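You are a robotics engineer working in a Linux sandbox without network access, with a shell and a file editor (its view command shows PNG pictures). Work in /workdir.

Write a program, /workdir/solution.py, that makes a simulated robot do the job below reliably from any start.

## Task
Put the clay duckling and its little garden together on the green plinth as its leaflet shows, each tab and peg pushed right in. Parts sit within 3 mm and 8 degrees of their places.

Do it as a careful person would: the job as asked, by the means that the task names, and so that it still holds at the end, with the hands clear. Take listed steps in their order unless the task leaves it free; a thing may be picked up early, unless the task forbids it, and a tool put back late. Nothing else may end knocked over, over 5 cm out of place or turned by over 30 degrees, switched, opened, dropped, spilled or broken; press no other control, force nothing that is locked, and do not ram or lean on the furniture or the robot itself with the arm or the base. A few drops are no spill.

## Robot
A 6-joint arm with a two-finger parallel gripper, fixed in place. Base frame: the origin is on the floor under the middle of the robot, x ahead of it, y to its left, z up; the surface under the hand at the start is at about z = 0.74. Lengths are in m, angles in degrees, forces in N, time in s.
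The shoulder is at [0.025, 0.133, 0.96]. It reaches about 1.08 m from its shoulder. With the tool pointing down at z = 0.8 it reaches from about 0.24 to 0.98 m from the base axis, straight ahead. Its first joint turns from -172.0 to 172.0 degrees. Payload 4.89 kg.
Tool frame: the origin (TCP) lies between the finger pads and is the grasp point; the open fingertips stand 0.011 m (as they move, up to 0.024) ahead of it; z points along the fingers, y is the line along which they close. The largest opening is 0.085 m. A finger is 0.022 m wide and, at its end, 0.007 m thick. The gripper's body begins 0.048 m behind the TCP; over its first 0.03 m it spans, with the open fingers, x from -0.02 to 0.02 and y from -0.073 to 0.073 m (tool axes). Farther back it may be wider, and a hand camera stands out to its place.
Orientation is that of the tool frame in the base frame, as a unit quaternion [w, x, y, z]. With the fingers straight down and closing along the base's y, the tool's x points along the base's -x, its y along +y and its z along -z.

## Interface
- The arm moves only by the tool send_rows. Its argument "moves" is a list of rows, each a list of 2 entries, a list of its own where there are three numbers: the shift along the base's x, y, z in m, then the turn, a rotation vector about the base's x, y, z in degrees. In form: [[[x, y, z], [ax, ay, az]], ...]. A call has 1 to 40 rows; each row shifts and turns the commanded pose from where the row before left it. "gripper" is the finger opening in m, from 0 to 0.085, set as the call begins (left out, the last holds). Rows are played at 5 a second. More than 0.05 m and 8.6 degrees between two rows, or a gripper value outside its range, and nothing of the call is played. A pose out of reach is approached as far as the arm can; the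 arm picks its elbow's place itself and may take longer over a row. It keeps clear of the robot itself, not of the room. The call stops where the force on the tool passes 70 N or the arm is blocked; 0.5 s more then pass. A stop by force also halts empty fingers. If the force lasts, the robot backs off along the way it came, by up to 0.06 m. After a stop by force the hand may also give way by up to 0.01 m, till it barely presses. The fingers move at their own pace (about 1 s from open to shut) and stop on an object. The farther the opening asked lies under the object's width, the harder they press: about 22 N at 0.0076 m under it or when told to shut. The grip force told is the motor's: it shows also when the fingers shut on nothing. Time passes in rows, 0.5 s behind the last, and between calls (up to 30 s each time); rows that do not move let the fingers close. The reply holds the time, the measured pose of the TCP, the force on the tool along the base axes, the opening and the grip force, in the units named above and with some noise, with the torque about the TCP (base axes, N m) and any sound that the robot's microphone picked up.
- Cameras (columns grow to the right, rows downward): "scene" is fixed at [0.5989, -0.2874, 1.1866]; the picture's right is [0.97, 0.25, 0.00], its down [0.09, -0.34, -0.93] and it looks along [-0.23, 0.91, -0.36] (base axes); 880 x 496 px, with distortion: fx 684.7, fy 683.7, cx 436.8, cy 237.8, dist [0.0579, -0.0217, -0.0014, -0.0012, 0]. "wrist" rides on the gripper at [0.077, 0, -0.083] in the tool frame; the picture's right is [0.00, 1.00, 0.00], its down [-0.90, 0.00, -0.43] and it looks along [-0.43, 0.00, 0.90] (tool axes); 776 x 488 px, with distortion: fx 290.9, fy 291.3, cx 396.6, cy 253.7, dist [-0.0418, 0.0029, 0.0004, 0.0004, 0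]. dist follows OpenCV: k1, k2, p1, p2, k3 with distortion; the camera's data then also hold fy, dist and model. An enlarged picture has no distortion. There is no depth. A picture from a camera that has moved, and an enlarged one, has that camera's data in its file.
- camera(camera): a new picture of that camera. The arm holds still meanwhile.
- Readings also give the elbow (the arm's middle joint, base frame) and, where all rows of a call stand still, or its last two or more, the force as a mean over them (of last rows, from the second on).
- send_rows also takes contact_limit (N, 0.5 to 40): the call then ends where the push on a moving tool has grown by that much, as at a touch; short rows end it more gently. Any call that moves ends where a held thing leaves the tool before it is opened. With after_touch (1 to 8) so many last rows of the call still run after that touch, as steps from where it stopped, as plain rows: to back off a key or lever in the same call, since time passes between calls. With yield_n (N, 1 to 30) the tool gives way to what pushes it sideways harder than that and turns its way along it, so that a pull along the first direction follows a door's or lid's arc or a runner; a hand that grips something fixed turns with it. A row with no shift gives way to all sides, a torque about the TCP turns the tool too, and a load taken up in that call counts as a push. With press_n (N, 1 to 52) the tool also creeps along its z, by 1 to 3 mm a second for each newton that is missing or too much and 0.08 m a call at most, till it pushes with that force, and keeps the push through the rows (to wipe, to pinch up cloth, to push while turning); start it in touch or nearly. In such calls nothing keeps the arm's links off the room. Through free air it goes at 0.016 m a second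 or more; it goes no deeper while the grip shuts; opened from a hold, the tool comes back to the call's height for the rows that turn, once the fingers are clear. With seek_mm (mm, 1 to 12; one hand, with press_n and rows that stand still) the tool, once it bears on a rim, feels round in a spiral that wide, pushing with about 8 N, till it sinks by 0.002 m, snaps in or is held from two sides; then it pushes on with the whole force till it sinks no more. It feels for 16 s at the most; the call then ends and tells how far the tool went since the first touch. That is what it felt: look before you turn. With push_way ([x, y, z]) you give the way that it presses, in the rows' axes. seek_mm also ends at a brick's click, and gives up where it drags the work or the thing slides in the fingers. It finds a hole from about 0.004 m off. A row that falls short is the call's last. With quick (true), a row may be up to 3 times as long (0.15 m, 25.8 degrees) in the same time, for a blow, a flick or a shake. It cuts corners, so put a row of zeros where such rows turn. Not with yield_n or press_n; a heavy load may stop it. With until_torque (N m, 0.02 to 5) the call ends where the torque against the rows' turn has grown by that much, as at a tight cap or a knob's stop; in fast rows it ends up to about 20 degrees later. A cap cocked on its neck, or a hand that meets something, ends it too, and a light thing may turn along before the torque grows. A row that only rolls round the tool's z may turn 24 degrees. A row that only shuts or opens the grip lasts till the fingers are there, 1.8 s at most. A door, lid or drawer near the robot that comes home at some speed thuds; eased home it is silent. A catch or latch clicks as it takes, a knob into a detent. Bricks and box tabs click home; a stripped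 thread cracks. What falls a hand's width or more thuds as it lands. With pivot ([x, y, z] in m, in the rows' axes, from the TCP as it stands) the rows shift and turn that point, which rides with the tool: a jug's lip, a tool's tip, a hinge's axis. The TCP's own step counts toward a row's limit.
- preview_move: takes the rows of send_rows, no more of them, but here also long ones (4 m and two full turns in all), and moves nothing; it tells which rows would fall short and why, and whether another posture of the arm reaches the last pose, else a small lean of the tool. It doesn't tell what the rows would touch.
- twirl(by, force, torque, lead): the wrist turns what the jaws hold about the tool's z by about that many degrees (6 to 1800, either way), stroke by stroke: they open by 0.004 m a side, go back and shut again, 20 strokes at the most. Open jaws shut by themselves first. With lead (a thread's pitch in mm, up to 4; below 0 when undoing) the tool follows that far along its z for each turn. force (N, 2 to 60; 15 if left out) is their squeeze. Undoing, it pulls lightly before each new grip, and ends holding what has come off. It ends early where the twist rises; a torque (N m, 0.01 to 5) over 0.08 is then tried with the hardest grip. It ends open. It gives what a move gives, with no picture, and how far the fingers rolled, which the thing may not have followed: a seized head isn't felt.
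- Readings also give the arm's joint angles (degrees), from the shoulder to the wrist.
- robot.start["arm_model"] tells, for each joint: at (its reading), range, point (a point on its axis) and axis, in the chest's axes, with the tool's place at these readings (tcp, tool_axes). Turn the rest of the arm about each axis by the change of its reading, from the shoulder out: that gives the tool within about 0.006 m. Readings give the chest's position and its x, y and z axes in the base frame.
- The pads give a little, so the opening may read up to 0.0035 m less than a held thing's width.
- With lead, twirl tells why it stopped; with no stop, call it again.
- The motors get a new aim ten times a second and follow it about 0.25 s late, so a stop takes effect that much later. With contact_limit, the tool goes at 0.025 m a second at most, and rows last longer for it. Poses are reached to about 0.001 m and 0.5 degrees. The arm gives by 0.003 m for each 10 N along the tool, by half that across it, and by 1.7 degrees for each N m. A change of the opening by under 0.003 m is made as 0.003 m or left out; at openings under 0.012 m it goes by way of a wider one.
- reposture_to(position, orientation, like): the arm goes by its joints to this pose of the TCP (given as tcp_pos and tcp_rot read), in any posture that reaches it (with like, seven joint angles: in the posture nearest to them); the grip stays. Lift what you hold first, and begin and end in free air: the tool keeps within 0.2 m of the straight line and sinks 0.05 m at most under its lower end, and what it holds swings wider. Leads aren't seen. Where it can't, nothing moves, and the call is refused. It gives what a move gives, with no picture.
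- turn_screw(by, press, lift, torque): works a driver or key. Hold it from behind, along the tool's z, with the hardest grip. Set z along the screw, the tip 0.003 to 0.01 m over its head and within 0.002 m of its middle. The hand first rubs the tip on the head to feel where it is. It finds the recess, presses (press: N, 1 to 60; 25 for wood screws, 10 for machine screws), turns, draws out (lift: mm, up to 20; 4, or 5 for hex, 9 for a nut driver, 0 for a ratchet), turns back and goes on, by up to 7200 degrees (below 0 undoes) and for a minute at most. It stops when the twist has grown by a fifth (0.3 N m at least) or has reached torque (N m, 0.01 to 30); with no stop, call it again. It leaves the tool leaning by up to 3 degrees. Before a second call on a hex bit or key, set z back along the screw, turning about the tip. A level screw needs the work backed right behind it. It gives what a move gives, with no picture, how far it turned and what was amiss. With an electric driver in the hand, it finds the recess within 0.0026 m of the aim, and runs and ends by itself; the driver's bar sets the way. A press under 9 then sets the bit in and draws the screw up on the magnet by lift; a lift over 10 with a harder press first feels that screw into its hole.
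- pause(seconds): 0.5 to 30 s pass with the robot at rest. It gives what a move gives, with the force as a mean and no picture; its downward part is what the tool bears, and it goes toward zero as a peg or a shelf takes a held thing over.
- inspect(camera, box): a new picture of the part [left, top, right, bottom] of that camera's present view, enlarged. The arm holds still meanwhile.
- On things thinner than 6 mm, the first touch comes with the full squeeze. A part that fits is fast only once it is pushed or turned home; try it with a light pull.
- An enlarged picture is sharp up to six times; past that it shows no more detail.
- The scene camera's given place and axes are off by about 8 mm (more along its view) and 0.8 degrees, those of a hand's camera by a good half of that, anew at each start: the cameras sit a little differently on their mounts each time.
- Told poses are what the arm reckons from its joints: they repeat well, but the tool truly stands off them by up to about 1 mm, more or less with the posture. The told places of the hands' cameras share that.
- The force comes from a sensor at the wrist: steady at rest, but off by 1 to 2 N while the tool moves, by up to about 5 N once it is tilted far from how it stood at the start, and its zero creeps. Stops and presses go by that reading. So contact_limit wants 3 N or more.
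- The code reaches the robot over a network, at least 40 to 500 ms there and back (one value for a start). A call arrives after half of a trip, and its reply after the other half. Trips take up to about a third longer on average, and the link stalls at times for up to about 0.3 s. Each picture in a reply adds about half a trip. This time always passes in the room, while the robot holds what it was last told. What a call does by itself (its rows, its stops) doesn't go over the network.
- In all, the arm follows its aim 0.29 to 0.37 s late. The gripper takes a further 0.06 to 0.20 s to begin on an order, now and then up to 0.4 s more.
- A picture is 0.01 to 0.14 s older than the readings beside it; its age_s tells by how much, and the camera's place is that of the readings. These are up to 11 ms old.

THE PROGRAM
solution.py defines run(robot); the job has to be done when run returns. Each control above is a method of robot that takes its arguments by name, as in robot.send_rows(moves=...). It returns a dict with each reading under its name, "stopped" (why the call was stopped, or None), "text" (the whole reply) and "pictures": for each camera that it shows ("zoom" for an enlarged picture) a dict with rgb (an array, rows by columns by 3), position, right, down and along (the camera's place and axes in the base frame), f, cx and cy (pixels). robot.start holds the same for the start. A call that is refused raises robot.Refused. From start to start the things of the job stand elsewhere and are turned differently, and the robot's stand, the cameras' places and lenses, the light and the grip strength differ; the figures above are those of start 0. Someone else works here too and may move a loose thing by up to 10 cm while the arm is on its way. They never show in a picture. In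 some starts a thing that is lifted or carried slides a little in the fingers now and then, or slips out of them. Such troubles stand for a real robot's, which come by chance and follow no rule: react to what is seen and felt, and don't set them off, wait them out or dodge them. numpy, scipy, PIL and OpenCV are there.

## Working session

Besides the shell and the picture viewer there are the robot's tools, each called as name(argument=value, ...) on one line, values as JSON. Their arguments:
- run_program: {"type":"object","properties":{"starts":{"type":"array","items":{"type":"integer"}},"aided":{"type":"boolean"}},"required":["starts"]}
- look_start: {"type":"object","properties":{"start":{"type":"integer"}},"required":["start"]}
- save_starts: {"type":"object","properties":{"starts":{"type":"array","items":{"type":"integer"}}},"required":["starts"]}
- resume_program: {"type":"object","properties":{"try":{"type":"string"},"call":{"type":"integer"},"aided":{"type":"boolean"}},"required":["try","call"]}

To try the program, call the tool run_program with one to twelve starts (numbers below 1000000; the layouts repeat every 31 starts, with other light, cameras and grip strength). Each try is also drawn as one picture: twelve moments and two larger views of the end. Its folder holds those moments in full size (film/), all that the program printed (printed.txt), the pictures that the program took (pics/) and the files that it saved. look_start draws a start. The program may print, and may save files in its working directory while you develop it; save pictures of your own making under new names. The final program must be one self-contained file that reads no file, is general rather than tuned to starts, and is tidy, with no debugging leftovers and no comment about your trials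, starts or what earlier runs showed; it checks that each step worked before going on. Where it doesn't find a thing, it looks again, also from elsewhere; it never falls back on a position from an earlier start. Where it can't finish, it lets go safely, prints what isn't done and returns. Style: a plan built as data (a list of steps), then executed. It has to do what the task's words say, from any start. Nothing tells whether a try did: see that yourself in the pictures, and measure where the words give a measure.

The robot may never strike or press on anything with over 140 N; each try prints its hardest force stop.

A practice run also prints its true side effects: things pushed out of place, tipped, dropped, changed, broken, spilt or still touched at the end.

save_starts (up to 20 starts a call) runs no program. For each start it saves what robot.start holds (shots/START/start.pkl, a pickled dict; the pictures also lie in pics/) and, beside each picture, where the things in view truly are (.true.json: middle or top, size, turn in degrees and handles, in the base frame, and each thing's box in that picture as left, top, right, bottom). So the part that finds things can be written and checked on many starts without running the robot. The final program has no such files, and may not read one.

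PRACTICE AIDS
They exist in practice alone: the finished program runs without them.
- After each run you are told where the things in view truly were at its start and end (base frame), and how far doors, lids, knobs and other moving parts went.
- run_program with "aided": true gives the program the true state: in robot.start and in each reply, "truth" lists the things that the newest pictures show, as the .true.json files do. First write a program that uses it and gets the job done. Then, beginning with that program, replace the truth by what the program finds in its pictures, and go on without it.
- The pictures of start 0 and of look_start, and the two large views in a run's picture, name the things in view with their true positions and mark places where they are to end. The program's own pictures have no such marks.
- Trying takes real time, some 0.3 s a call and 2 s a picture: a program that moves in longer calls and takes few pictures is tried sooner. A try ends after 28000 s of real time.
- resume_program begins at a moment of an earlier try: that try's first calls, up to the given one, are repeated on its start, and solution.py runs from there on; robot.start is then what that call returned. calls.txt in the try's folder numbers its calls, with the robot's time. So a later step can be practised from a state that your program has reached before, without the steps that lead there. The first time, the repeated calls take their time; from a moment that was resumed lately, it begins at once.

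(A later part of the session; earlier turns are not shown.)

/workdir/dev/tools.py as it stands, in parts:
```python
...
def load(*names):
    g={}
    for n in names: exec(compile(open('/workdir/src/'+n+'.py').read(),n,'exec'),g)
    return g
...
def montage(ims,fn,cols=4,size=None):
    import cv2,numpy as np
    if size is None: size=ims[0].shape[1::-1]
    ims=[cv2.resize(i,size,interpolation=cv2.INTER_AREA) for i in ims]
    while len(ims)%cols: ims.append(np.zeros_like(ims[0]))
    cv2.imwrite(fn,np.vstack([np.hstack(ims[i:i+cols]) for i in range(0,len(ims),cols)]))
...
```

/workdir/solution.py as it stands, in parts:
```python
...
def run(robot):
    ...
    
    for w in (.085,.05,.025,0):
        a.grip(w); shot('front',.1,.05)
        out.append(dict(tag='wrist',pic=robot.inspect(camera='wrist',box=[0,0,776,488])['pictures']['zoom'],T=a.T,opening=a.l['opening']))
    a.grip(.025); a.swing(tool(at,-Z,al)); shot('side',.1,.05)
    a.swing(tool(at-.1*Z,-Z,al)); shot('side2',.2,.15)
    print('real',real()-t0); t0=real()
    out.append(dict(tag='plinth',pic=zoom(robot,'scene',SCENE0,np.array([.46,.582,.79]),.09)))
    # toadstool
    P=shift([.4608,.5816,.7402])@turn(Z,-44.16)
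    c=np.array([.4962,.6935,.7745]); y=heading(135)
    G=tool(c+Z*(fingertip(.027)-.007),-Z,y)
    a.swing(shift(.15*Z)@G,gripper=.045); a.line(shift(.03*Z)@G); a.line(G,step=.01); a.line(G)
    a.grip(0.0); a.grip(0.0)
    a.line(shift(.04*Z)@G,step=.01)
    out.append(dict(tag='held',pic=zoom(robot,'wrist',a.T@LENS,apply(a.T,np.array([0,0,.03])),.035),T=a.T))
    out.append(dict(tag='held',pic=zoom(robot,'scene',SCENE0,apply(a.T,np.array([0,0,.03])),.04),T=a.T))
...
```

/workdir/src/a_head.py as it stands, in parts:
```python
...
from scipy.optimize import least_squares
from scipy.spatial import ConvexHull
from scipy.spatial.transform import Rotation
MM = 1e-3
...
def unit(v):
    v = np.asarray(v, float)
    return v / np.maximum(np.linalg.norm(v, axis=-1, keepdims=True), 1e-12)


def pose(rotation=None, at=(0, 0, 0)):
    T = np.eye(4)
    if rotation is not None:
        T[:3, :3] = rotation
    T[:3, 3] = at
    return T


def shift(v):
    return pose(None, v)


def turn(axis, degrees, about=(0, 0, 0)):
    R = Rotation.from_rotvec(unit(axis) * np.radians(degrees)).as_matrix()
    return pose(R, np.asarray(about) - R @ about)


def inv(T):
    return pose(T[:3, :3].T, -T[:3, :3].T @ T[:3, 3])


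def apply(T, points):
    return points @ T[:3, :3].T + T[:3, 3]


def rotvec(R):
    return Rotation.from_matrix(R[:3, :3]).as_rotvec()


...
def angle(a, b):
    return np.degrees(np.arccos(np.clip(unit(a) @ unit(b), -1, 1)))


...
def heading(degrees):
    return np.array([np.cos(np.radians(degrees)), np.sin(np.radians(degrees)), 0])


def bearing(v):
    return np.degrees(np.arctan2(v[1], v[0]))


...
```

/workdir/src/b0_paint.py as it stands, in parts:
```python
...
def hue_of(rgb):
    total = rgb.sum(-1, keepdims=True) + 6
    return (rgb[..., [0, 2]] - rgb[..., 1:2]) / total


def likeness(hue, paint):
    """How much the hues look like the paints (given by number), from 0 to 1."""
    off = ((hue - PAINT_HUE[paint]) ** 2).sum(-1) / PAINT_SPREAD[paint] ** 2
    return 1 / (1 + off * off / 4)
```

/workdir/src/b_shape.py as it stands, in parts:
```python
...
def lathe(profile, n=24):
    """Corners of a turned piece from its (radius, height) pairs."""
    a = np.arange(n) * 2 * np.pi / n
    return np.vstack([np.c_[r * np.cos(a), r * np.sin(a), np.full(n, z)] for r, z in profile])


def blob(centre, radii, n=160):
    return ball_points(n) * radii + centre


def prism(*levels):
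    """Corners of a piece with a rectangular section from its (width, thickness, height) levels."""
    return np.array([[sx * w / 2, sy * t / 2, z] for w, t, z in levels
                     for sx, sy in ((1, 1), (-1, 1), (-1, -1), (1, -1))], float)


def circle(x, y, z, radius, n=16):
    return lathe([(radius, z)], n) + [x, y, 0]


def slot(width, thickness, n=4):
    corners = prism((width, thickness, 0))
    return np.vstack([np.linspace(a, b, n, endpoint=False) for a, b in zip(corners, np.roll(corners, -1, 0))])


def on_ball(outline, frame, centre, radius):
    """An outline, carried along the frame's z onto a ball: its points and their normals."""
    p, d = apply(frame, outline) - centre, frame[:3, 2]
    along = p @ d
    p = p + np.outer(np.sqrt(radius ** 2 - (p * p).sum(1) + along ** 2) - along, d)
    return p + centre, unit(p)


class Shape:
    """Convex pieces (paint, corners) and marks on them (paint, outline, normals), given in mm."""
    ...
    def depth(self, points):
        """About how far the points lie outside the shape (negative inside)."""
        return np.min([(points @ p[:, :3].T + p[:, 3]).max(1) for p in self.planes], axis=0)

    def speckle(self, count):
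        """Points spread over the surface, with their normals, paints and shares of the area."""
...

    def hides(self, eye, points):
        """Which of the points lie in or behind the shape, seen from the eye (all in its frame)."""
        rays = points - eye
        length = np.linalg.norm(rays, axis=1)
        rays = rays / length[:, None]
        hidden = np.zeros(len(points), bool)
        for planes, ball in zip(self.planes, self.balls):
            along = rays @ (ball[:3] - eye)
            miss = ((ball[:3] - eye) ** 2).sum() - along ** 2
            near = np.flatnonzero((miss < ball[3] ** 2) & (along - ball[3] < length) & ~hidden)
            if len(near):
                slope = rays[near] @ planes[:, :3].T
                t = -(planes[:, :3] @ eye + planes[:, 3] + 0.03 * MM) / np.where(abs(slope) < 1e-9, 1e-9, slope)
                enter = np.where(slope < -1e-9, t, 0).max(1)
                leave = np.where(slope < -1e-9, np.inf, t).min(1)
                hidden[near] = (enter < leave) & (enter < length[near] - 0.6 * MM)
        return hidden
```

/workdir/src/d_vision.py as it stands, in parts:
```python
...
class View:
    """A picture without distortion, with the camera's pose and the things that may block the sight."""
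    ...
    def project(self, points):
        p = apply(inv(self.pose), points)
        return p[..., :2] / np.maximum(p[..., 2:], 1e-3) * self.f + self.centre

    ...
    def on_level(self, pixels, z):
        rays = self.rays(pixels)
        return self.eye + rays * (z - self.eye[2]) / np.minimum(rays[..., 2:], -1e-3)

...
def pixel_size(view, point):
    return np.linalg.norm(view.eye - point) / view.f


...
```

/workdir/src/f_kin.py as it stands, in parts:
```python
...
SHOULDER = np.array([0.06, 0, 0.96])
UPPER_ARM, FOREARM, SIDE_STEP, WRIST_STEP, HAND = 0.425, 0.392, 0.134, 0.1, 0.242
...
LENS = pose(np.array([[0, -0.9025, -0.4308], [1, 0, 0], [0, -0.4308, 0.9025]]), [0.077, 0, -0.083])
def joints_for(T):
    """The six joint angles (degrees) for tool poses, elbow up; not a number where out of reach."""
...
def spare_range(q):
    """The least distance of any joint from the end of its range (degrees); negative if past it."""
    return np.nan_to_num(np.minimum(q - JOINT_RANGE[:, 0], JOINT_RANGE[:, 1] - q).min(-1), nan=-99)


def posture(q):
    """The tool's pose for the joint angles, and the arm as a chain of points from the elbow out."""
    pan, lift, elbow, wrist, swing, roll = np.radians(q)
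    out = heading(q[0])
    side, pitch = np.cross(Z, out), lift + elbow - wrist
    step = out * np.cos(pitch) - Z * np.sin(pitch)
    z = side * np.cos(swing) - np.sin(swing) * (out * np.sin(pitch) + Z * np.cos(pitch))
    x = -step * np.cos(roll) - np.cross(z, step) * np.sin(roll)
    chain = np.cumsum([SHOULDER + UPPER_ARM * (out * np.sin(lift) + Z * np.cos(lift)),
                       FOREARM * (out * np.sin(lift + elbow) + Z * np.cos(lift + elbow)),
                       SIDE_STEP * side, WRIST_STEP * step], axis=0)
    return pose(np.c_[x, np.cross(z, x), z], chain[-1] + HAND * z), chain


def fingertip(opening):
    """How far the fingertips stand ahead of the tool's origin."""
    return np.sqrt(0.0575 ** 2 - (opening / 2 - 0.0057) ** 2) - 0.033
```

```bash
cd /workdir && cat > src/c_kit.py <<'E'


# ---------------------------------------------------------------- the kit

def tab(length):
    return 'wood', prism((5.4, 1.7, 0), (9, 4, 3), (9, 4, length))


def peg(length):
    return 'wood', lathe([(1.3, 0), (2.55, 3), (2.55, length)], 12)


def rounded(width, depth, radius, z):
    quarter = np.radians(np.linspace(0, 90, 7))
    return np.vstack([np.c_[sx * (width / 2 - radius) + radius * np.cos(quarter + k * np.pi / 2),
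                            sy * (depth / 2 - radius) + radius * np.sin(quarter + k * np.pi / 2), np.full(7, z)]
                      for k, (sx, sy) in enumerate(((1, 1), (-1, 1), (-1, -1), (1, -1)))])


def cut_ball(radius, middle, top):
    a = np.linspace(np.arcsin(-middle / radius), np.arcsin((top - middle) / radius), 15)
    return lathe(list(zip(radius * np.cos(a), middle + radius * np.sin(a))), 40)


def facing(azimuth, elevation, origin):
    """A frame whose z looks that way and whose x is level."""
    return shift(origin) @ turn(Z, azimuth + 90) @ turn(X, 90 - elevation)


def post_hole(top):
    return [('dark', slot(10.6, 6.6) + [0, 0, top], Z), ('dark', slot(10.6, 6.6), -Z)]


def across(width, z, y=0, bearings=(0,)):
    """Pairs of opposite points at which a part can be gripped."""
    return [np.outer([-0.5, 0.5], heading(a)) * width + [0, y, z] for a in bearings]


class Part:
    """A part of the kit.  Its z points out of its hole, its x along the width of its tab.

    It fits its place in so many turns about z; rests are the ways up in which it lies still.
    """

    def __init__(self, name, paint, pieces, marks=(), grips=(), turns=1, rests=()):
        self.name, self.paint, self.shape = name, paint, Shape(pieces, marks)
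        self.grips, self.rests = np.array(grips) * MM, unit(np.reshape(rests, (-1, 3)))
        self.turns = np.array([turn(Z, 360 * k / turns) for k in range(turns)])
        self.round = turns > 2
        self.spots = self.shape.speckle(300)
        self.beads = self.shape.beads(self.spots[0])
        for mark, line, normals in self.shape.marks:
            points = (line[::len(line) // 4] + line.mean(0)) / 2
            extra = points, np.tile(unit(normals.mean(0)), (4, 1)), [PAINT_NAMES.index(mark)] * 4, [25 * MM ** 2] * 4
            self.spots = [np.concatenate(pair) for pair in zip(self.spots, extra)]

    def turn_between(self, A, B):
        return angle(A[:3, 2], B[:3, 2]) if self.round else min(turn_between(A, B @ S) for S in self.turns)


ALL_ROUND = range(0, 180, 15)
FOOT_HOLES = [shift([side * 17, -26, 22]) @ turn(Z, side * 16) for side in (-1, 1)]
PEG_HOLES = {'toadstool': (-56, -30, 22), 'egg': (56, -30, 22), 'tulip': (58, 42, 22)}
BODY_HOLES = [facing(90, 39, (0, 0, 20)), facing(0, 34.5, (0, 0, 20)), facing(180, 34.5, (0, 0, 20))]
BEAK_HOLE = facing(-90, 0, (0, 0, 18))
POST_TOP = 123

PLINTH = Part('plinth', 'green', [
    ('green', np.vstack([rounded(154, 116, 16, z) for z in (0, 22)])),
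    ('wood', prism((10, 6, 22), (10, 6, POST_TOP - 4), (6, 2.5, POST_TOP)) + [0, 10, 0])],
    [('dark', circle(*at, 2.9), Z) for at in PEG_HOLES.values()]
    + [('dark', apply(hole, slot(9.7, 4.7)), Z) for hole in FOOT_HOLES] + [('green', rounded(154, 116, 16, 22), Z)])
FOOT = Part('foot', 'orange', [
    tab(15), ('orange', blob([0, 3.2, 16.9], [6.9, 7.8, 6.7])), ('orange', blob([0, -5.5, 17.6], [10.7, 8.4, 6.4])),
    ('orange', blob([0, -10.5, 17.1], [5.4, 4.7, 4.7], 80)),
    *[('orange', blob([x, -7.8, 16.5], [5.2, 5.4, 5.2], 80)) for x in (-6.4, 6.4)]],
    grips=across(23.2, 16.8, -7.3) + across(26.2, 17, -2.1, [90]), rests=[(0, 0.7, 0.71)])
TULIP = Part('tulip', 'purple', [
    peg(13), ('leaf', lathe([(5.7, 12), (6.1, 13.4), (3.2, 16.7)])), ('leaf', lathe([(2.7, 13), (2.7, 38)], 12)),
    ('purple', lathe([(2.9, 36.8), (7.6, 40.3), (9, 46.7), (8.4, 52.5), (6.3, 56)]))],
    grips=across(17.6, 47), turns=24, rests=[(0, 1, 0.07)])
EGG = Part('egg', 'mint', [
    peg(13), ('mint', lathe([(6, 12.2), (9.6, 15.8), (11, 23.3), (9.1, 32.1), (4.9, 38), (2.1, 40)]))],
    grips=across(22, 23), turns=24, rests=[(0, 1, 0.19)])
TOADSTOOL = Part('toadstool', 'red', [
    peg(13), ('belly', lathe([(6.2, 11.9), (7.1, 15.2), (5.8, 32)])),
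    ('red', lathe([(12.2, 31), (13.6, 34.4), (10.7, 41.1), (7, 43.8), (2, 45)]))],
    grips=across(27, 34.4) + across(13, 21), turns=24, rests=[(0, 1, 0.39)])
BODY = Part('body', 'white', [('white', cut_ball(26.7, 23, 46))],
            post_hole(46) + [('dark', *on_ball(slot(9.7, 4.4), hole, (0, 0, 23), 26.7)) for hole in BODY_HOLES]
            + [('belly', *on_ball(circle(0, 0, 0, 9.6), facing(-90, -6, (0, 0, 23)), (0, 0, 23), 26.7))],
            grips=across(53.2, 23, 0, ALL_ROUND), rests=[Z])
TAIL = Part('tail', 'white', [
    tab(18), ('white', lathe([(2.4, 14.9), (4.3, 15.9), (6.2, 17.8), (7.3, 20.9), (7.5, 24.5), (6.2, 29.2),
                              (4.2, 34), (3, 36.9), (1.8, 38.3), (0.5, 38.8)]))],
    grips=across(15, 23.5, 0, ALL_ROUND), turns=2, rests=[(0, 0.97, 0.24)])
WING = Part('wing', 'white', [
    tab(18), ('white', blob([0, 0, 28], [11.5, 6.5, 13.5])), ('white', blob([0, 0, 40.3], [3.5, 3.5, 5.8], 60)),
    *[('white', blob([x, 0, 37.1], [3.1, 3.4, 5.7], 60)) for x in (-7.9, 7.9)]],
    grips=across(23, 28.5), turns=2, rests=[(0, 1, 0.12)])
COLLAR = Part('collar', 'blue', [
    ('blue', lathe([(19, 0), (19, 5.4), (17.3, 7.8)], 32)), ('blue', blob([0, -21, 2.8], [3.4, 3.1, 3.5], 60)),
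    *[('blue', blob([x, -19.9, 2.8], [7.5, 3.9, 5], 60)) for x in (-6.6, 6.6)]],
    post_hole(7.8), grips=across(38, 4, 0, ALL_ROUND), rests=[Z])
HEAD = Part('head', 'white', [('white', cut_ball(21.3, 17.1, 36))],
            post_hole(36) + [('dark', *on_ball(slot(9.6, 4.2), BEAK_HOLE, (0, 0, 17.1), 21.3))]
            + [('dark', *on_ball(circle(0, 0, 0, 2.2, 8), facing(a, 26, (0, 0, 17.1)), (0, 0, 17.1), 21.8))
               for a in (-119, -61)],
            grips=across(42.4, 17.5, 0, ALL_ROUND), rests=[Z])
BEAK = Part('beak', 'yellow', [
    tab(15), ('yellow', lathe([(2.7, 13.7), (6.1, 14.4), (8.1, 15.8), (9.4, 18), (9.5, 20.5), (8.9, 24),
                               (7.7, 27.4), (5.2, 29.4), (1.9, 30.8)]) * [1, 0.64, 1])],
    grips=across(19, 20.3), turns=2, rests=[(0, 0.97, 0.22)])
HAT = Part('hat', 'red', [
    ('red', lathe([(21.1, 0), (22, 1.8), (21.2, 3.8)], 32)), ('yellow', lathe([(15, 3), (15, 8.3)], 32)),
    ('red', lathe([(14.5, 3), (14, 19), (13.3, 20.4), (9, 23)], 32))],
    [('dark', circle(0, 0, 23, 2.8), Z)], grips=across(28.6, 13), turns=24, rests=[Z])
BOBBLE = Part('bobble', 'pink', [peg(9), ('pink', blob([0, 0, 15.5], [8.6, 8.6, 8.5], 240))],
              grips=across(17.2, 15.5), turns=24, rests=[(0, 0.89, 0.46)])
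E
python3 - <<'E'
import re
p='/workdir/src/b_shape.py'; s=open(p).read()
s=s.replace('''    def hides(self''','''    def beads(self, skin):
        """Balls (centre, radius) that together enclose the points on its surface, and little more."""
        inside = np.stack(np.meshgrid(*[np.linspace(a, b, 17) for a, b in zip(self.low, self.high)]), -1).reshape(-1, 3)
        inside = np.vstack([inside] + [np.linspace(c[0], c.mean(0), 2) for c in self.corners] + [skin])
        reach = 0.8 * MM - 1.15 * self.depth(inside)
        apart = np.linalg.norm(inside[reach > 0, None] - skin, axis=2)
        covers, left, beads = apart < reach[reach > 0, None], np.ones(len(skin), bool), []
        while left.any():
            k = (covers & left).sum(1).argmax()
            beads.append([*inside[reach > 0][k], apart[k, covers[k]].max()])
            left &= ~covers[k]
        return np.array(beads)

    def hides(self''')
open(p,'w').write(s)
p='/workdir/src/a_head.py'; s=open(p).read()
s=s.replace('''def apply(T, points):
    return points @ T[:3, :3].T + T[:3, 3]
''','''def apply(T, points):
    """The points as moved by a pose, or by each of a stack of poses."""
    return points @ T[..., :3, :3].swapaxes(-1, -2) + (T[:3, 3] if T.ndim == 2 else T[:, None, :3, 3])
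''')
s=s.replace('''def inv(T):
    return pose(T[:3, :3].T, -T[:3, :3].T @ T[:3, 3])
''','''def inv(T):
    return np.linalg.inv(T)


def frames(y, z, at):
    """A stack of poses with these z axes and origins, and y axes as near to the given ones as can be."""
    x = unit(np.cross(y, z))
    T = np.tile(np.eye(4), (*x.shape[:-1], 1, 1))
    T[..., :3, 0], T[..., :3, 1], T[..., :3, 2], T[..., :3, 3] = x, np.cross(unit(z), x), unit(z), at
    return T
''')
s=s.replace('''    return np.array([np.cos(np.radians(degrees)), np.sin(np.radians(degrees)), 0])''','''    a = np.radians(degrees)
    return np.stack([np.cos(a), np.sin(a), 0 * a], -1)''')
open(p,'w').write(s)
p='/workdir/src/f_kin.py'; s=open(p).read()
a=s.index('def posture'); b=s.index('def fingertip')
s=s[:a]+'''def posture(q):
    """For rows of joint angles: the tool's poses, and the arm as chains of points from the elbow out."""
    _, lift, elbow, wrist, swing, roll = np.radians(q).T[:, :, None]
    out = heading(q[:, 0])
    side, pitch = np.cross(Z, out), lift + elbow - wrist
    step = out * np.cos(pitch) - Z * np.sin(pitch)
    z = side * np.cos(swing) - np.sin(swing) * (out * np.sin(pitch) + Z * np.cos(pitch))
    x = -step * np.cos(roll) - np.cross(z, step) * np.sin(roll)
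    chain = np.cumsum(np.stack([SHOULDER + UPPER_ARM * (out * np.sin(lift) + Z * np.cos(lift)),
                                FOREARM * (out * np.sin(lift + elbow) + Z * np.cos(lift + elbow)),
                                SIDE_STEP * side, WRIST_STEP * step], 1), axis=1)
    return frames(np.cross(z, x), z, chain[:, -1] + HAND * z), chain


'''+s[b:]+'''

def hand_boxes(opening, tip):
    """The hand's half on the +y side as boxes (low and high corners) in the tool frame, for each opening."""
    fixed = np.array([[[-11, 0, -38], [11, 7.5, 0]], [[-8.5, 0, -40], [8.5, 14, -4]], [[-16, 0, -62], [16, 26, -37]],
                      [[-21, -3, -70], [21, 36, -50]], [[-22, 0, -95], [22, 52, -62]], [[-22, 0, -70], [22, 22, -46]],
                      [[-61, 0, -110], [-32, 21, -60]], [[-22, 0, -105], [22, 67, -72]]]) * MM
    sideways, ahead = np.array([[1, 1, 1, 1, 0.55, 0, 0, 0.2], [1, 1, 1, 1, 0, 0, 0, 0]])[:, :, None, None]
    boxes = fixed + np.multiply.outer(opening / 2, sideways * Y) + np.multiply.outer(tip, ahead * Z)
    boxes[..., 4:, 0, 1] = 0
    return boxes


def corners(boxes):
    """The corners of the boxes and of their mirror images on the -y side."""
    ends = np.array(list(itertools.product((0, 1), repeat=3)))
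    points = boxes[..., ends, [0, 1, 2]]
    return np.concatenate([points, points * [1, -1, 1]], axis=-3)


# (x, y, z, radius) in the tool frame: the camera and its bracket, then the wrist
HAND_BALLS = np.array([[82, 0, -85, 28], [52, 0, -103, 16], [0, 0, -112, 47], [0, 0, -145, 48], [0, 0, -180, 54],
                       [0, 0, -212, 58]]) * MM
# (weights of the chain's four points, radius)
ARM_BALLS = np.array([[1, 0, 0, 0, 0.09], [0.7, 0.3, 0, 0, 0.07], [0.45, 0.55, 0, 0, 0.065], [0.22, 0.78, 0, 0, 0.06],
                      [0, 1.1, -0.1, 0, 0.075], [0, 0.5, 0.5, 0, 0.06], [0, 0, 1, 0, 0.078], [0, 0, 0.5, 0.5, 0.06],
                      [0, 0, 0, 1, 0.078]])
'''
open(p,'w').write(s)
E
cat > /tmp/m.py <<'E'
import sys,json,time; sys.path.insert(0,'/workdir/dev')
from tools import *
t=time.time()
g=load('a_head','b0_paint','b_shape','c_kit','d_vision','e_search','f_kin'); globals().update(g)
print(time.time()-t)
for p in (PLINTH,FOOT,TULIP,EGG,TOADSTOOL,BODY,TAIL,WING,COLLAR,HEAD,BEAK,HAT,BOBBLE): print(p.name,len(p.beads),(p.beads[:,3]*1000).round(1)[:14])
O=pickle.load(open('/workdir/runs/008_start0/out.pkl','rb')); print(type(O), O.keys() if hasattr(O,'keys') else [type(o) for o in O][:3])
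E
python3 /tmp/m.py; sed -n '/^def run/,$p' runs/008_start0/solution.py | head -20
```

```text
1.9068231582641602
plinth 289 [8.9 8.7 8.1 9.5 9.5 8.3 9.5 9.4 9.3 7.8 8.2 6.6 7.9 7.5]
foot 27 [8.3 6.5 6.4 7.9 5.6 5.8 6.5 2.5 2.5 2.4 2.6 3.1 2.5 1.8]
tulip 32 [10.8  3.7  3.6  3.6  3.8  3.8  8.8  2.5  2.8  3.5  3.4  8.8  2.3  3. ]
egg 5 [12.6 10.6  3.6  2.9  3.6]
toadstool 45 [8.5 8.  7.2 6.9 6.7 7.2 7.6 7.2 6.5 3.6 3.6 3.9 3.8 4. ]
body 1 [26.7]
tail 20 [9.1 5.2 8.7 3.  3.1 2.7 2.9 3.  2.7 2.6 2.6 2.7 2.7 6.4]
wing 42 [7.3 7.1 7.  7.6 5.5 6.7 4.  3.9 4.6 2.8 5.5 2.6 2.9 6.1]
collar 85 [5.1 5.1 5.  5.1 5.1 4.9 5.  5.  5.1 4.9 5.  4.9 4.7 5.1]
head 5 [21.5 21.5 21.4 18.9  8.1]
beak 18 [7.1 6.8 6.8 7.  3.  3.  3.1 2.9 3.1 3.1 2.5 4.9 3.  2.5]
hat 169 [12.2 12.2 12.2 12.2 10.7  2.4 10.6  2.4  2.4  2.5  2.2  2.4  3.7  7.3]
bobble 2 [9.5 3.4]
<class 'list'> [<class 'dict'>, <class 'dict'>, <class 'dict'>]
def run(robot):
    a=Arm(robot); out=[]; t0=real()
    right=SCENE0[:3,0]; al=np.cross(Z,right)
    at=np.array([0.50,0.13,0.98])
    def shot(tag,half=.13,up=.06):
        out.append(dict(tag=tag,pic=zoom(robot,'scene',SCENE0,a.T[:3,3]+up*Z,half),T=a.T,opening=a.l['opening']))
    a.swing(tool(at,-Z,right))
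    
    for w in (.085,.05,.025,0):
        a.grip(w); shot('front',.1,.05)
        out.append(dict(tag='wrist',pic=robot.inspect(camera='wrist',box=[0,0,776,488])['pictures']['zoom'],T=a.T,opening=a.l['opening']))
    a.grip(.025); a.swing(tool(at,-Z,al)); shot('side',.1,.05)
    a.swing(tool(at-.1*Z,-Z,al)); shot('side2',.2,.15)
    print('real',real()-t0); t0=real()
    out.append(dict(tag='plinth',pic=zoom(robot,'scene',SCENE0,np.array([.46,.582,.79]),.09)))
    # toadstool
    P=shift([.4608,.5816,.7402])@turn(Z,-44.16)
    c=np.array([.4962,.6935,.7745]); y=heading(135)
    G=tool(c+Z*(fingertip(.027)-.007),-Z,y)
    a.swing(shift(.15*Z)@G,gripper=.045); a.line(shift(.03*Z)@G); a.line(G,step=.01); a.line(G)
```

```bash
cd /workdir && sed -i 's/reach = 0.8 \* MM - 1.15 \* self.depth(inside)/reach = 1.3 * MM - 1.12 * self.depth(inside)/; s/while left.any():/while left.mean() > 0.005:/' src/b_shape.py && cat > /tmp/m.py <<'E'
import sys,json,time; sys.path.insert(0,'/workdir/dev')
from tools import *
g=load('a_head','b0_paint','b_shape','c_kit','d_vision','e_search','f_kin'); globals().update(g)
print([len(p.beads) for p in (FOOT,TULIP,EGG,TOADSTOOL,BODY,TAIL,WING,COLLAR,HEAD,BEAK,HAT,BOBBLE)])
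O=pickle.load(open('/workdir/runs/008_start0/out.pkl','rb')); ims=[]
for o in O[:10]:
    if o['tag']=='wrist': continue
    v=View(o['pic']); im=np.clip(v.rgb[:,:,::-1]*1.6,0,255).astype(np.uint8).copy(); w=o['opening']
    for c in corners(hand_boxes(w,fingertip(w))):
        cv2.polylines(im,[cv2.convexHull(v.project(apply(o['T'],c)).astype(np.int32))],True,(0,255,0))
    ch=posture(joints_for(o['T'])[None])[1][0]
    for c,r in list(zip(apply(o['T'],HAND_BALLS[:,:3]),HAND_BALLS[:,3]))+list(zip(ARM_BALLS[:,:4]@ch,ARM_BALLS[:,4])):
        cv2.circle(im,tuple(v.project(c).astype(int).tolist()),int(r/pixel_size(v,c)),(255,255,0))
    ims.append(im)
montage(ims,'/tmp/a.png',3,(660,372))
E
python3 /tmp/m.py
```

```text
[18, 21, 5, 30, 1, 12, 23, 54, 5, 15, 112, 2]
```

View /tmp/a.png

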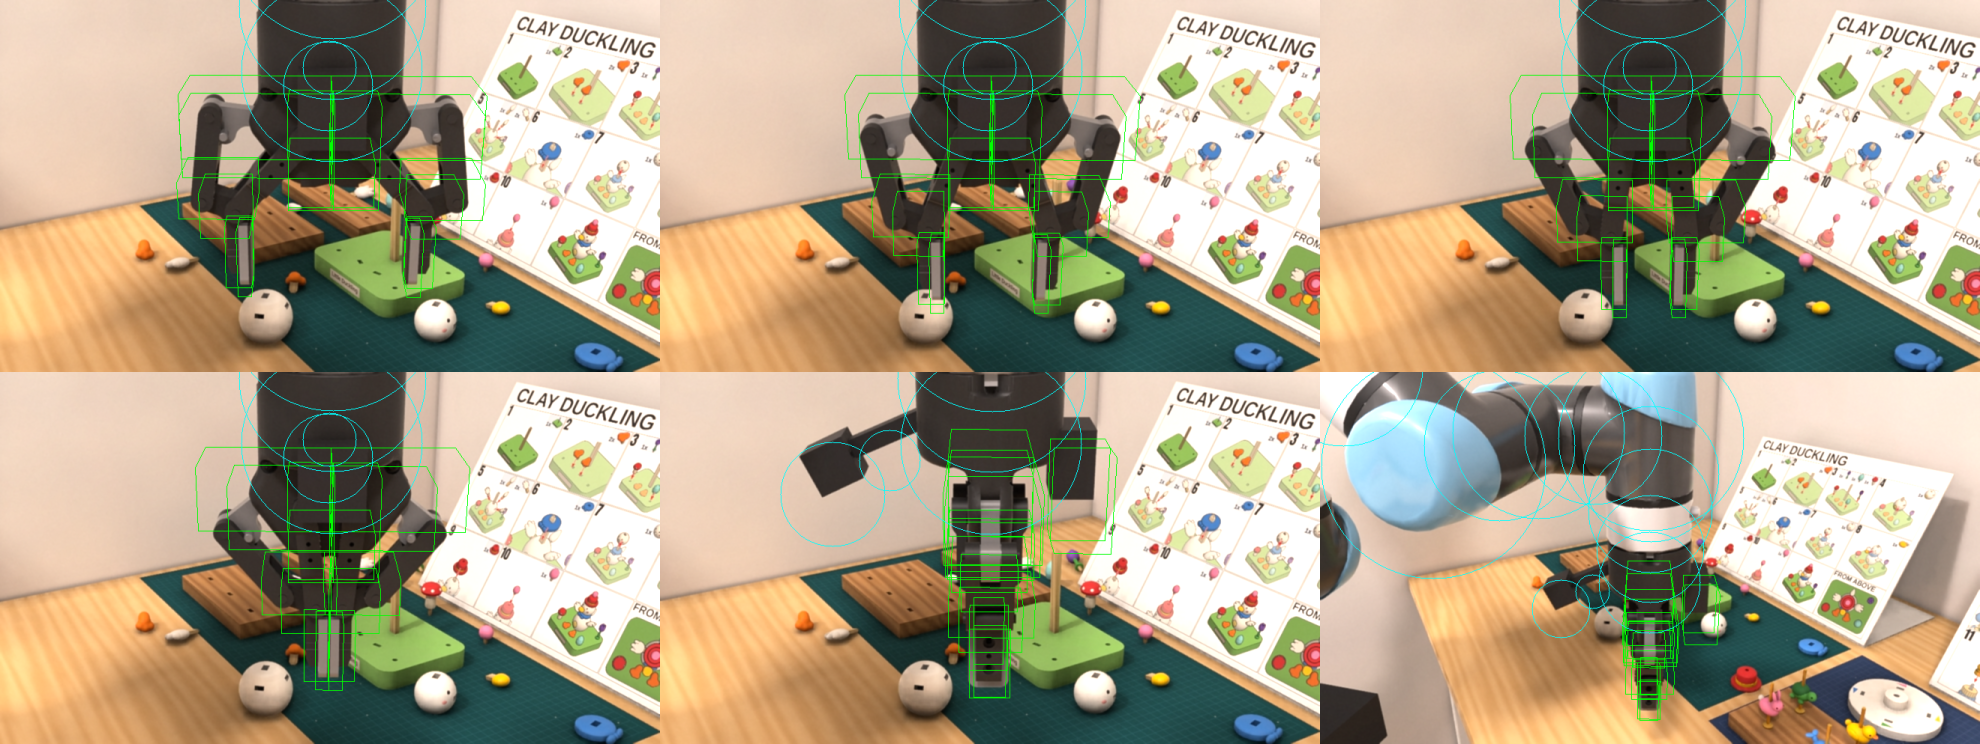

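```bash
cd /workdir && python3 - <<'E'
p='/workdir/src/f_kin.py'; s=open(p).read()
s=s.replace('[[-61, 0, -110], [-32, 21, -60]]','[[-61, 0, -128], [-32, 21, -78]]').replace('[[82, 0, -85, 28], [52, 0, -103, 16], [0, 0, -112, 47]','[[83, 0, -96, 27], [52, 0, -112, 15], [0, 0, -118, 47]')
open(p,'w').write(s)
E
cat > src/g_room.py <<'E'


# ---------------------------------------------------------------- what stands in the way

TABLE = 0.74


def box(paint, width, depth, height):
    return Shape([(paint, prism((width, depth, 0), (width, depth, height)))])


def box_gap(points, low, high):
    """How far points lie outside a box (negative inside)."""
    x, y, z = (np.maximum(low[..., k] - points[..., k], points[..., k] - high[..., k]) for k in range(3))
    outside = np.sqrt(np.maximum(x, 0) ** 2 + np.maximum(y, 0) ** 2 + np.maximum(z, 0) ** 2)
    return outside + np.minimum(np.maximum(np.maximum(x, y), z), 0)


def moved(balls, T):
    centres = apply(T, balls[:, :3])
    return np.concatenate([centres, np.broadcast_to(balls[:, 3:], (*centres.shape[:-1], 1))], -1)


def rim(T, low, high, spacing):
    """Balls of no size along the upper and the upright edges of a box."""
    top = np.array([[low[0], low[1], high[2]], [high[0], low[1], high[2]], high, [low[0], high[1], high[2]]])
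    lines = list(zip(top, np.roll(top, 1, 0))) + [(p, [p[0], p[1], low[2]]) for p in top]
    points = np.vstack([np.linspace(a, b, int(np.linalg.norm(b - a) / spacing) + 1, endpoint=False) for a, b in lines])
    return np.c_[apply(T, points), np.zeros(len(points))]


class Thing:
    """A part somewhere in the room."""

    def __init__(self, part, T):
        self.part, self.pose = part, T

    @property
    def middle(self):
        return apply(self.pose, self.part.shape.middle)


class Obstacles:
    """Boxes (pose, low corner, high corner) and balls above a level, and how far the robot keeps from them."""
    FAR = 25 * MM

    def __init__(self, level, boxes, balls):
        self.level, self.balls = level, np.vstack(balls)
        self.boxes = [(inv(T), low, high) for T, low, high in boxes]

    def near(self, points, reach):
        """The balls that may lie within reach of any of the points."""
        low, high = points.reshape(-1, 3).min(0), points.reshape(-1, 3).max(0)
        return self.balls[box_gap(self.balls[:, :3], low, high) < reach + self.balls[:, 3] + self.FAR]

    def from_boxes(self, points, radii=0):
        gap = np.minimum((points[..., 2] - radii).min(1) - self.level, self.FAR)
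        for back, low, high in self.boxes:
            gap = np.minimum(gap, (box_gap(apply(back, points), low, high) - radii).min(1))
        return gap

    def from_balls(self, balls):
        """The least gap for each row of balls."""
        gap = self.from_boxes(balls[..., :3], balls[..., 3])
        for ball in balls.swapaxes(0, 1):
            others = self.near(ball[:, :3], ball[:, 3].max())
            if len(others):
                gap = np.minimum(gap, (cdist(ball[:, :3], others[:, :3]) - others[:, 3]).min(1) - ball[:, 3])
        return gap

    def gap(self, T, opening, slack=0.0, sweep=0.0, held=None):
        """The least gap round the robot at each tool pose; negative where it collides or doesn't reach.

        The fingers stand wider by the slack, the hand is swept back along its z, and held balls ride with it.
        """
        opening = np.broadcast_to(opening, len(T))
        boxes = hand_boxes(opening + slack, fingertip(opening))
        boxes[..., 0, 2] -= sweep
        q = joints_for(T)
        points = apply(T, corners(boxes).reshape(len(T), -1, 3))
        gap = np.where(spare_range(q) > 0, points[..., 2].min(1) - self.level, -1)
        for rows in np.array_split(np.flatnonzero(gap > 0), 1 + (gap > 0).sum() // 400):
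            if not len(rows):
                continue
            arm = ARM_BALLS[:, :4] @ posture(q[rows])[1]
            balls = [moved(HAND_BALLS, T[rows]), np.dstack([arm, np.tile(ARM_BALLS[:, 4], (len(rows), 1))])]
            balls += [] if held is None else [moved(held, T[rows])]
            least = np.minimum(self.from_boxes(points[rows]), self.from_balls(np.hstack(balls)))
            for k in range(boxes.shape[1]):
                others = self.near(points[rows].reshape(len(rows), 2, -1, 8, 3)[:, :, k], 0)
                if len(others):
                    local = apply(inv(T[rows]), others[:, :3]).astype(np.float32)
                    local[..., 1] = abs(local[..., 1])
                    low, high = boxes[rows, k, :, None].astype(np.float32).swapaxes(0, 1)
                    least = np.minimum(least, (box_gap(local, low, high) - others[:, 3]).min(1))
            gap[rows] = least
        return gap
E
cat > src/h_arm.py <<'E'


# ---------------------------------------------------------------- moving the arm

class Setback(Exception):
    """Something didn't go as planned; the step is begun anew."""


def straight(A, B, stride):
    """The poses along a straight line from A to B, without A."""
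    turning = rotvec(B[:3, :3] @ A[:3, :3].T)
    count = int(max(np.linalg.norm((B - A)[:3, 3]) / stride, np.degrees(np.linalg.norm(turning)) / 7.5) + 0.999)
    return [pose(Rotation.from_rotvec(turning * t).as_matrix() @ A[:3, :3], (A + t * (B - A))[:3, 3])
            for t in np.linspace(0, 1, max(count, 1) + 1)[1:]]


def swung(A, B):
    """The poses from A to B, without A, with all joints turning evenly."""
    ends = joints_for(np.array([A, B]))
    fine = posture(np.linspace(*ends, 60))[0]
    turning = Rotation.from_matrix(fine[1:, :3, :3] @ fine[:-1, :3, :3].swapaxes(1, 2)).magnitude()
    effort = np.maximum(np.linalg.norm(np.diff(fine[:, :3, 3], axis=0), axis=1) / 0.04, np.degrees(turning) / 7.8)
    shares = np.interp(np.linspace(0, effort.sum(), int(effort.sum()) + 2), np.r_[0, np.cumsum(effort)],
                       np.linspace(0, 1, 60))
    return list(posture(ends[0] + np.outer(shares, ends[1] - ends[0]))[0][1:-1]) + [B]


def route(A, B, obstacles, hub, opening, held=None):
    """A path from A to B that keeps clear of the obstacles: up and toward the hub, across, and down."""
    def via(T, height, pull):
        at = T[:3, 3] + pull * (hub - T[:3, 3]) * [1, 1, 0]
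        return pose(T[:3, :3], [at[0], at[1], max(at[2], obstacles.level + height)])

    ends = obstacles.gap(np.array([A, B]), opening, held=held)
    best, choice = -6 * MM, None
    options = sorted(itertools.product((0.11, 0.15, 0.19, 0.24, 0.31), (0, 0.15, 0.4, 0.9), (0, 0.15, 0.4, 0.9)),
                     key=lambda o: o[0] + 0.2 * (o[1] + o[2]))
    for height, pull_out, pull_in in options:
        first, second = via(A, height, pull_out), via(B, height, pull_in)
        if spare_range(joints_for(np.array([first, second]))).min() <= 0:
            continue
        path = straight(A, first, 0.025) + swung(first, second) + [second] + straight(second, B, 0.025)
        poses = np.array([A] + path)
        poses = np.array([T for a, b in zip(poses, poses[1:]) for T in straight(a, b, 0.014)])
        from_ends = cdist(poses[:, :3, 3], [A[:3, 3], B[:3, 3]])
        needed = np.minimum(14 * MM, (ends + 0.1 * from_ends).min(1) - 1.5 * MM)
        gaps = obstacles.gap(poses, opening, held=held)
        low = (poses[:, 2, 3] < obstacles.level + 0.085) & (from_ends.min(1) > 0.09)
        spare = (gaps - needed).min() - 4 * MM * low.any()
        if spare >= 0:
            return path
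        if spare > best and gaps.min() > min(ends.min() - MM, 2 * MM):
            best, choice = spare, path
    return choice


class Arm:
    """Plays paths on the robot.  The aim is the pose last commanded, the pose the one last read."""

    def __init__(self, robot):
        self.robot = robot
        self.read(robot.start)
        self.aim = self.pose

    def read(self, reply):
        self.pose = pose(Rotation.from_quat(np.roll(reply['tcp_rot'], -1)).as_matrix(), reply['tcp_pos'])
        self.force = np.array(reply.get('mean force', reply['force']))
        self.opening, self.stopped = reply['opening'], reply['stopped']

    def play(self, path, touching=False, **options):
        """Follows the poses and comes to rest; tells whether nothing stopped it."""
        path = [self.aim] + list(path) + [path[-1]] * 2
        rows = [[(b - a)[:3, 3].tolist(), np.degrees(rotvec(b[:3, :3] @ a[:3, :3].T)).tolist()]
                for a, b in zip(path, path[1:])]
        for k in range(0, len(rows), 40):
            self.read(self.robot.send_rows(moves=rows[k:k + 40], **options))
            if self.stopped:
                self.aim = self.pose
                return False
        error = self.pose @ inv(path[-1])
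        self.aim = path[-1]
        if not touching:
            self.aim = pose(Rotation.from_rotvec(0.3 * rotvec(error)).as_matrix() @ self.aim[:3, :3],
                            (0.7 * self.aim + 0.3 * self.pose)[:3, 3])
        return True

    def line(self, T, stride=0.02, **options):
        return self.play(straight(self.aim, T, stride), **options)

    def grip(self, opening):
        self.read(self.robot.send_rows(moves=[[[0, 0, 0], [0, 0, 0]]], gripper=float(np.clip(opening, 0, 0.085))))
E
sed -i 's/^from scipy.spatial import ConvexHull/from scipy.spatial import ConvexHull\nfrom scipy.spatial.distance import cdist/' src/a_head.py
cat > dev/build.py <<'E'
import sys,glob,os
# build.py [extra files...] : concatenates src/*.py (up to the given prefix with -u X) and extras into solution.py
a=sys.argv[1:]; upto='~'
if a and a[0]=='-u': upto=a[1]+'~'; a=a[2:]
fs=[f for f in sorted(glob.glob('/workdir/src/*.py')) if os.path.basename(f)<upto]+a
open('/workdir/solution.py','w').write(''.join(open(f).read() for f in fs))
E
cat > /tmp/exp.py <<'E'

import pickle,subprocess
def real(): return float(subprocess.check_output(['date','+%s.%N']))
def gaze(target,direction,distance,up):
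    """tool poses whose camera looks at target"""
    sight=unit(LENS[:3,:3]@[0,-0.18,1]); own=frames(Y,sight,LENS[:3,3])
    return frames(up,-direction,target+direction*distance)@inv(own)
def run(robot):
    t0=real(); print('start',t0)
    arm=Arm(robot); out=[]
    p=robot.inspect(camera='scene',box=[0,0,880,496])['pictures']['zoom']; out.append(dict(tag='scene',pic=p)); v=View(p)
    m=(likeness(hue_of(v.rgb),PAINT_NAMES.index('mat'))>.4).astype(np.uint8); m=cv2.morphologyEx(m,cv2.MORPH_OPEN,np.ones((3,3)))
    n,lab,st,_=cv2.connectedComponentsWithStats(cv2.dilate(m,np.ones((9,9))))
    ok=[k for k in range(1,n) if v.on_level(_[k],TABLE)[:2]@v.on_level(_[k],TABLE)[:2]>.3 and v.on_level(_[k],TABLE)[:2]@v.on_level(_[k],TABLE)[:2]<1.2]
    k=max(ok,key=lambda k:st[k,4]); r,c=np.nonzero((lab==k)&(m>0)); P=v.on_level(np.c_[c,r],TABLE)[:,:2]
    (cx,cy),(w,h),a=cv2.minAreaRect(P.astype(np.float32))
    if w<h: w,h,a=h,w,a+90
    u=heading(a); n=np.cross(Z,u)
    if n[:2]@[cx,cy]<0: u,n=-u,-n
    M=pose(np.c_[u,n,Z],[cx,cy,TABLE]); print('mat',cx,cy,w,h,bearing(u))
    ob=Obstacles(TABLE,[(M,np.array([-1,-1,0]),np.array([-.32,1,2])),(M,np.array([-1,.4,0]),np.array([2,1,2])),(M,np.array([-.1,.2,0]),np.array([1,1,.27])),(M,np.array([-.4,-.3,0]),np.array([1,1,.125]))],[np.zeros((1,4))])
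    hub=apply(M,np.array([.1,-.25,0]))
    arm.grip(.085)
    tg=[(0,-.02,.46),(.26,-.17,.34),(.26,.08,.34),(.02,.08,.34),(-.21,.09,.34),(-.21,-.16,.34),(.02,-.17,.34)]
    for x,y,d in tg:
        P=apply(M,np.array([x,y,0]))
        C=[(ti,az,ro) for ti in (0,8,16,24,32) for az in range(0,360,30) for ro in (-30,-15,0,15,30)]
        dirs=np.array([heading(az)*np.sin(np.radians(ti))+Z*np.cos(np.radians(ti)) for ti,az,ro in C]); ups=np.array([heading(bearing(u)+180+ro) for ti,az,ro in C])
        T=gaze(P,dirs,d,ups); gap=ob.gap(T,.085); sp=spare_range(joints_for(T))
        cost=np.where((gap>.02)&(sp>8),[ti+.3*abs(ro) for ti,az,ro in C],1e9); k=cost.argmin()
        if cost[k]>1e8: print('none',x,y); continue
        path=route(arm.aim,T[k],ob,hub,.085)
        if path is None: print('noroute',x,y); continue
        ok=arm.play(path); print(x,y,C[k],len(path),ok,arm.stopped,((arm.pose-T[k])[:3,3]*1000).round(1))
        out.append(dict(tag='survey',pic=robot.inspect(camera='wrist',box=[0,0,776,488])['pictures']['zoom'],T=arm.pose,opening=arm.opening))
    pickle.dump((M,out),open('out.pkl','wb')); print('real',real()-t0,real())
E
python3 dev/build.py -u h /tmp/exp.py
cat > dev/mock.py <<'E'
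# kinematic stand-in: pictures are those of the start
import pickle,numpy as np
from scipy.spatial.transform import Rotation as R
class Mock:
    class Refused(Exception): pass
    def __init__(s,n):
        s.start=pickle.load(open(f'/workdir/shots/{n}/start.pkl','rb')); s.l=dict(s.start); s.p=np.array(s.l['tcp_pos']); s.R=R.from_quat(np.roll(s.l['tcp_rot'],-1)); s.rows=0; s.calls=0
    def inspect(s,camera,box): return {'pictures':{'zoom':s.start['pictures'][camera]}}
    def send_rows(s,moves,gripper=None,**k):
        assert len(moves)<=40; s.calls+=1; s.rows+=len(moves)
        for d,r in moves:
            assert np.linalg.norm(d)<=.05 and np.linalg.norm(r)<=8.6,(d,r)
            s.p=s.p+d; s.R=R.from_rotvec(r,degrees=True)*s.R
        s.l.update(tcp_pos=s.p.tolist(),tcp_rot=np.roll(s.R.as_quat(),1).tolist())
        if gripper is not None: s.l['opening']=gripper
        return dict(s.l)
E
cd /tmp && python3 -c "
import sys; sys.path[:0]=['/workdir','/workdir/dev']
import solution,mock
for s in (0,1,2,3,5,8,10,15): solution.run(mock.Mock(s))
" | cut -c1-100
```

```text
start 1798440232.6935287
mat 0.41210293769836426 0.6240730285644531 0.653821587562561 0.3016972839832306 -45.75410842895508
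0 -0.02 (0, 0, -15) 14 True None [0. 0. 0.]
0.26 -0.17 (0, 0, 0) 12 True None [0. 0. 0.]
0.26 0.08 (8, 150, 0) 10 True None [0. 0. 0.]
0.02 0.08 (8, 210, 0) 9 True None [0. 0. 0.]
-0.21 0.09 (16, 240, 0) 9 True None [0. 0. 0.]
-0.21 -0.16 (0, 0, 0) 8 True None [0. 0. 0.]
0.02 -0.17 (0, 0, 0) 9 True None [0. 0. 0.]
real 0.13232922554016113 1798440232.8274267
start 1798440232.8302078
mat 0.5755630731582642 -0.5278505086898804 0.644237220287323 0.30112504959106445 -135.6797103881836
0 -0.02 (8, 90, 0) 17 True None [0. 0. 0.]
0.26 -0.17 (0, 0, 0) 12 True None [0. 0. 0.]
0.26 0.08 (16, 90, 0) 9 True None [0. 0. 0.]
0.02 0.08 (8, 120, -15) 8 True None [0. 0. 0.]
-0.21 0.09 (16, 150, 0) 9 True None [0. 0. 0.]
-0.21 -0.16 (0, 0, 0) 8 True None [ 0. -0.  0.]
0.02 -0.17 (0, 0, 0) 9 True None [ 0. -0.  0.]
real 0.126434326171875 1798440232.958226
start 1798440232.9608433
mat 0.5619837641716003 0.5645036101341248 0.4024592339992523 0.2839552164077759 -44.88511657714844
0 -0.02 (8, 180, 0) 12 True None [0. 0. 0.]
0.26 -0.17 (0, 0, 0) 12 True None [0. 0. 0.]
0.26 0.08 (16, 180, 0) 9 True None [0. 0. 0.]
0.02 0.08 (16, 180, 0) 10 True None [0. 0. 0.]
-0.21 0.09 (16, 240, 0) 8 True None [0. 0. 0.]
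-0.21 -0.16 (0, 0, 0) 8 True None [0. 0. 0.]
0.02 -0.17 (0, 0, 0) 9 True None [0. 0. 0.]
real 0.12301087379455566 1798440233.0854342
start 1798440233.08801
mat 0.40979257225990295 0.6641057729721069 0.6284826993942261 0.29084843397140503 -44.72016143798828
0 -0.02 (8, 180, 0) 14 True None [0. 0. 0.]
0.26 -0.17 (0, 0, 0) 12 True None [0. 0. 0.]
0.26 0.08 (8, 180, 0) 9 True None [0. 0. 0.]
0.02 0.08 (8, 210, -15) 9 True None [0. 0. 0.]
-0.21 0.09 (16, 240, -15) 9 True None [0. 0. 0.]
-0.21 -0.16 (0, 0, 0) 8 True None [0. 0. 0.]
0.02 -0.17 (0, 0, 0) 9 True None [0. 0. 0.]
real 0.12364006042480469 1798440233.2131763
start 1798440233.215844
mat 0.5384151935577393 0.5720289945602417 0.5157589316368103 0.29649534821510315 -46.64458847045898
0 -0.02 (8, 180, 0) 20 True None [0. 0. 0.]
0.26 -0.17 (0, 0, 0) 12 True None [0. 0. 0.]
0.26 0.08 (16, 180, 0) 9 True None [0. 0. 0.]
0.02 0.08 (16, 180, 0) 10 True None [0. 0. 0.]
-0.21 0.09 (16, 240, 0) 8 True None [0. 0. 0.]
-0.21 -0.16 (0, 0, 0) 8 True None [0. 0. 0.]
0.02 -0.17 (0, 0, 0) 9 True None [0. 0. 0.]
real 0.13417387008666992 1798440233.351503
start 1798440233.3540156
mat 0.5685155391693115 0.5926546454429626 0.6130096912384033 0.29411739110946655 -44.96189498901367
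0 -0.02 (8, 210, 0) 19 True None [0. 0. 0.]
0.26 -0.17 (0, 0, 0) 12 True None [0. 0. 0.]
0.26 0.08 (16, 210, 0) 8 True None [0. 0. 0.]
0.02 0.08 (16, 210, 0) 10 True None [0. 0. 0.]
-0.21 0.09 (24, 240, 0) 8 True None [0. 0. 0.]
-0.21 -0.16 (0, 0, 0) 7 True None [0. 0. 0.]
0.02 -0.17 (0, 0, 0) 9 True None [0. 0. 0.]
real 0.12748122215270996 1798440233.482973
start 1798440233.4856613
mat 0.5721637010574341 0.6148463487625122 0.6475337743759155 0.30363404750823975 -45.92012405395509
0 -0.02 (8, 210, -15) 20 True None [0. 0. 0.]
0.26 -0.17 (0, 0, 0) 11 True None [0. 0. 0.]
0.26 0.08 (16, 210, 0) 8 True None [0. 0. 0.]
0.02 0.08 (16, 210, 0) 10 True None [0. 0. 0.]
-0.21 0.09 (24, 240, 0) 8 True None [0. 0. 0.]
-0.21 -0.16 (0, 0, 0) 7 True None [0. 0. 0.]
0.02 -0.17 (0, 0, 0) 9 True None [0. 0. 0.]
real 0.13660907745361328 1798440233.6237874
start 1798440233.6263595
mat 0.5231385827064514 0.6675307750701904 0.6544547080993652 0.30325397849082947 -45.46229934692382
0 -0.02 (16, 180, 0) 17 True None [0. 0. 0.]
0.26 -0.17 (0, 0, 0) 13 True None [0. 0. 0.]
0.26 0.08 (16, 210, 0) 8 True None [0. 0. 0.]
0.02 0.08 (16, 240, 0) 9 True None [0. 0. 0.]
-0.21 0.09 (24, 240, 0) 9 True None [0. 0. 0.]
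-0.21 -0.16 (0, 0, 0) 7 True None [0. 0. 0.]
0.02 -0.17 (0, 0, 0) 9 True None [0. 0. 0.]
real 0.13059425354003906 1798440233.758599
```

```bash
cd /workdir && sed -i 's/k=max(ok,key=lambda k:st\[k,4\]); r,c=np.nonzero((lab==k)&(m>0))/k=max(ok,key=lambda k:st[k,4]); ok=[j for j in ok if np.linalg.norm(v.on_level(_[k],TABLE)-v.on_level(_[j],TABLE))<.5]; r,c=np.nonzero(np.isin(lab,ok)\&(m>0))/' /tmp/exp.py && python3 dev/build.py -u h /tmp/exp.py && cd /tmp && python3 -c "
import sys; sys.path[:0]=['/workdir','/workdir/dev']
import solution,mock
for s in range(16): solution.run(mock.Mock(s))
" | grep -E "^mat|no" | cut -c1-100
```

```text
mat 0.41105347871780396 0.6258405447006226 0.6578183770179749 0.3026602268218994 -45.75410461425781
mat 0.5755630731582642 -0.5278505086898804 0.644237220287323 0.30112504959106445 -135.6797103881836
mat 0.4872419238090515 0.6389463543891907 0.6134385466575623 0.2839552164077759 -44.88511657714844
mat 0.40979257225990295 0.6641057729721069 0.6284826993942261 0.29084843397140503 -44.72016143798828
mat 0.4845529794692993 0.6324825882911682 0.652662992477417 0.30536967515945435 -45.42231750488281
mat 0.4885510504245758 0.6248410940170288 0.6610249280929565 0.29649534821510315 -46.64458847045898
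mat 0.4344232976436615 0.5826301574707031 0.6259551644325256 0.3013497292995453 -44.59808349609374
mat 0.528544545173645 0.5356346368789673 0.5985596179962158 0.2910640835762024 -43.71834564208986
mat 0.5685155391693115 0.5926546454429626 0.6130096912384033 0.29411739110946655 -44.96189498901367
mat 0.4201739430427551 0.5974878072738647 0.638794481754303 0.28672564029693604 -45.95347976684572
mat 0.5715330243110657 0.6154975891113281 0.6493469476699829 0.30363404750823975 -45.92012405395509
mat 0.4559305012226105 0.6259384155273438 0.6203546524047852 0.29527491331100464 -44.00083541870118
mat 0.4805917739868164 0.6685904264450073 0.6291285753250122 0.29837340116500854 -44.31943893432617
mat 0.6050906181335449 -0.42292240262031555 0.6277832984924316 0.30715247988700867 -134.151573181152
mat 0.39647597074508667 0.5479480624198914 0.6596962213516235 0.30514436960220337 -45.18288040161132
mat 0.5231385827064514 0.6675307750701904 0.6544547080993652 0.30325397849082947 -45.46229934692382
```

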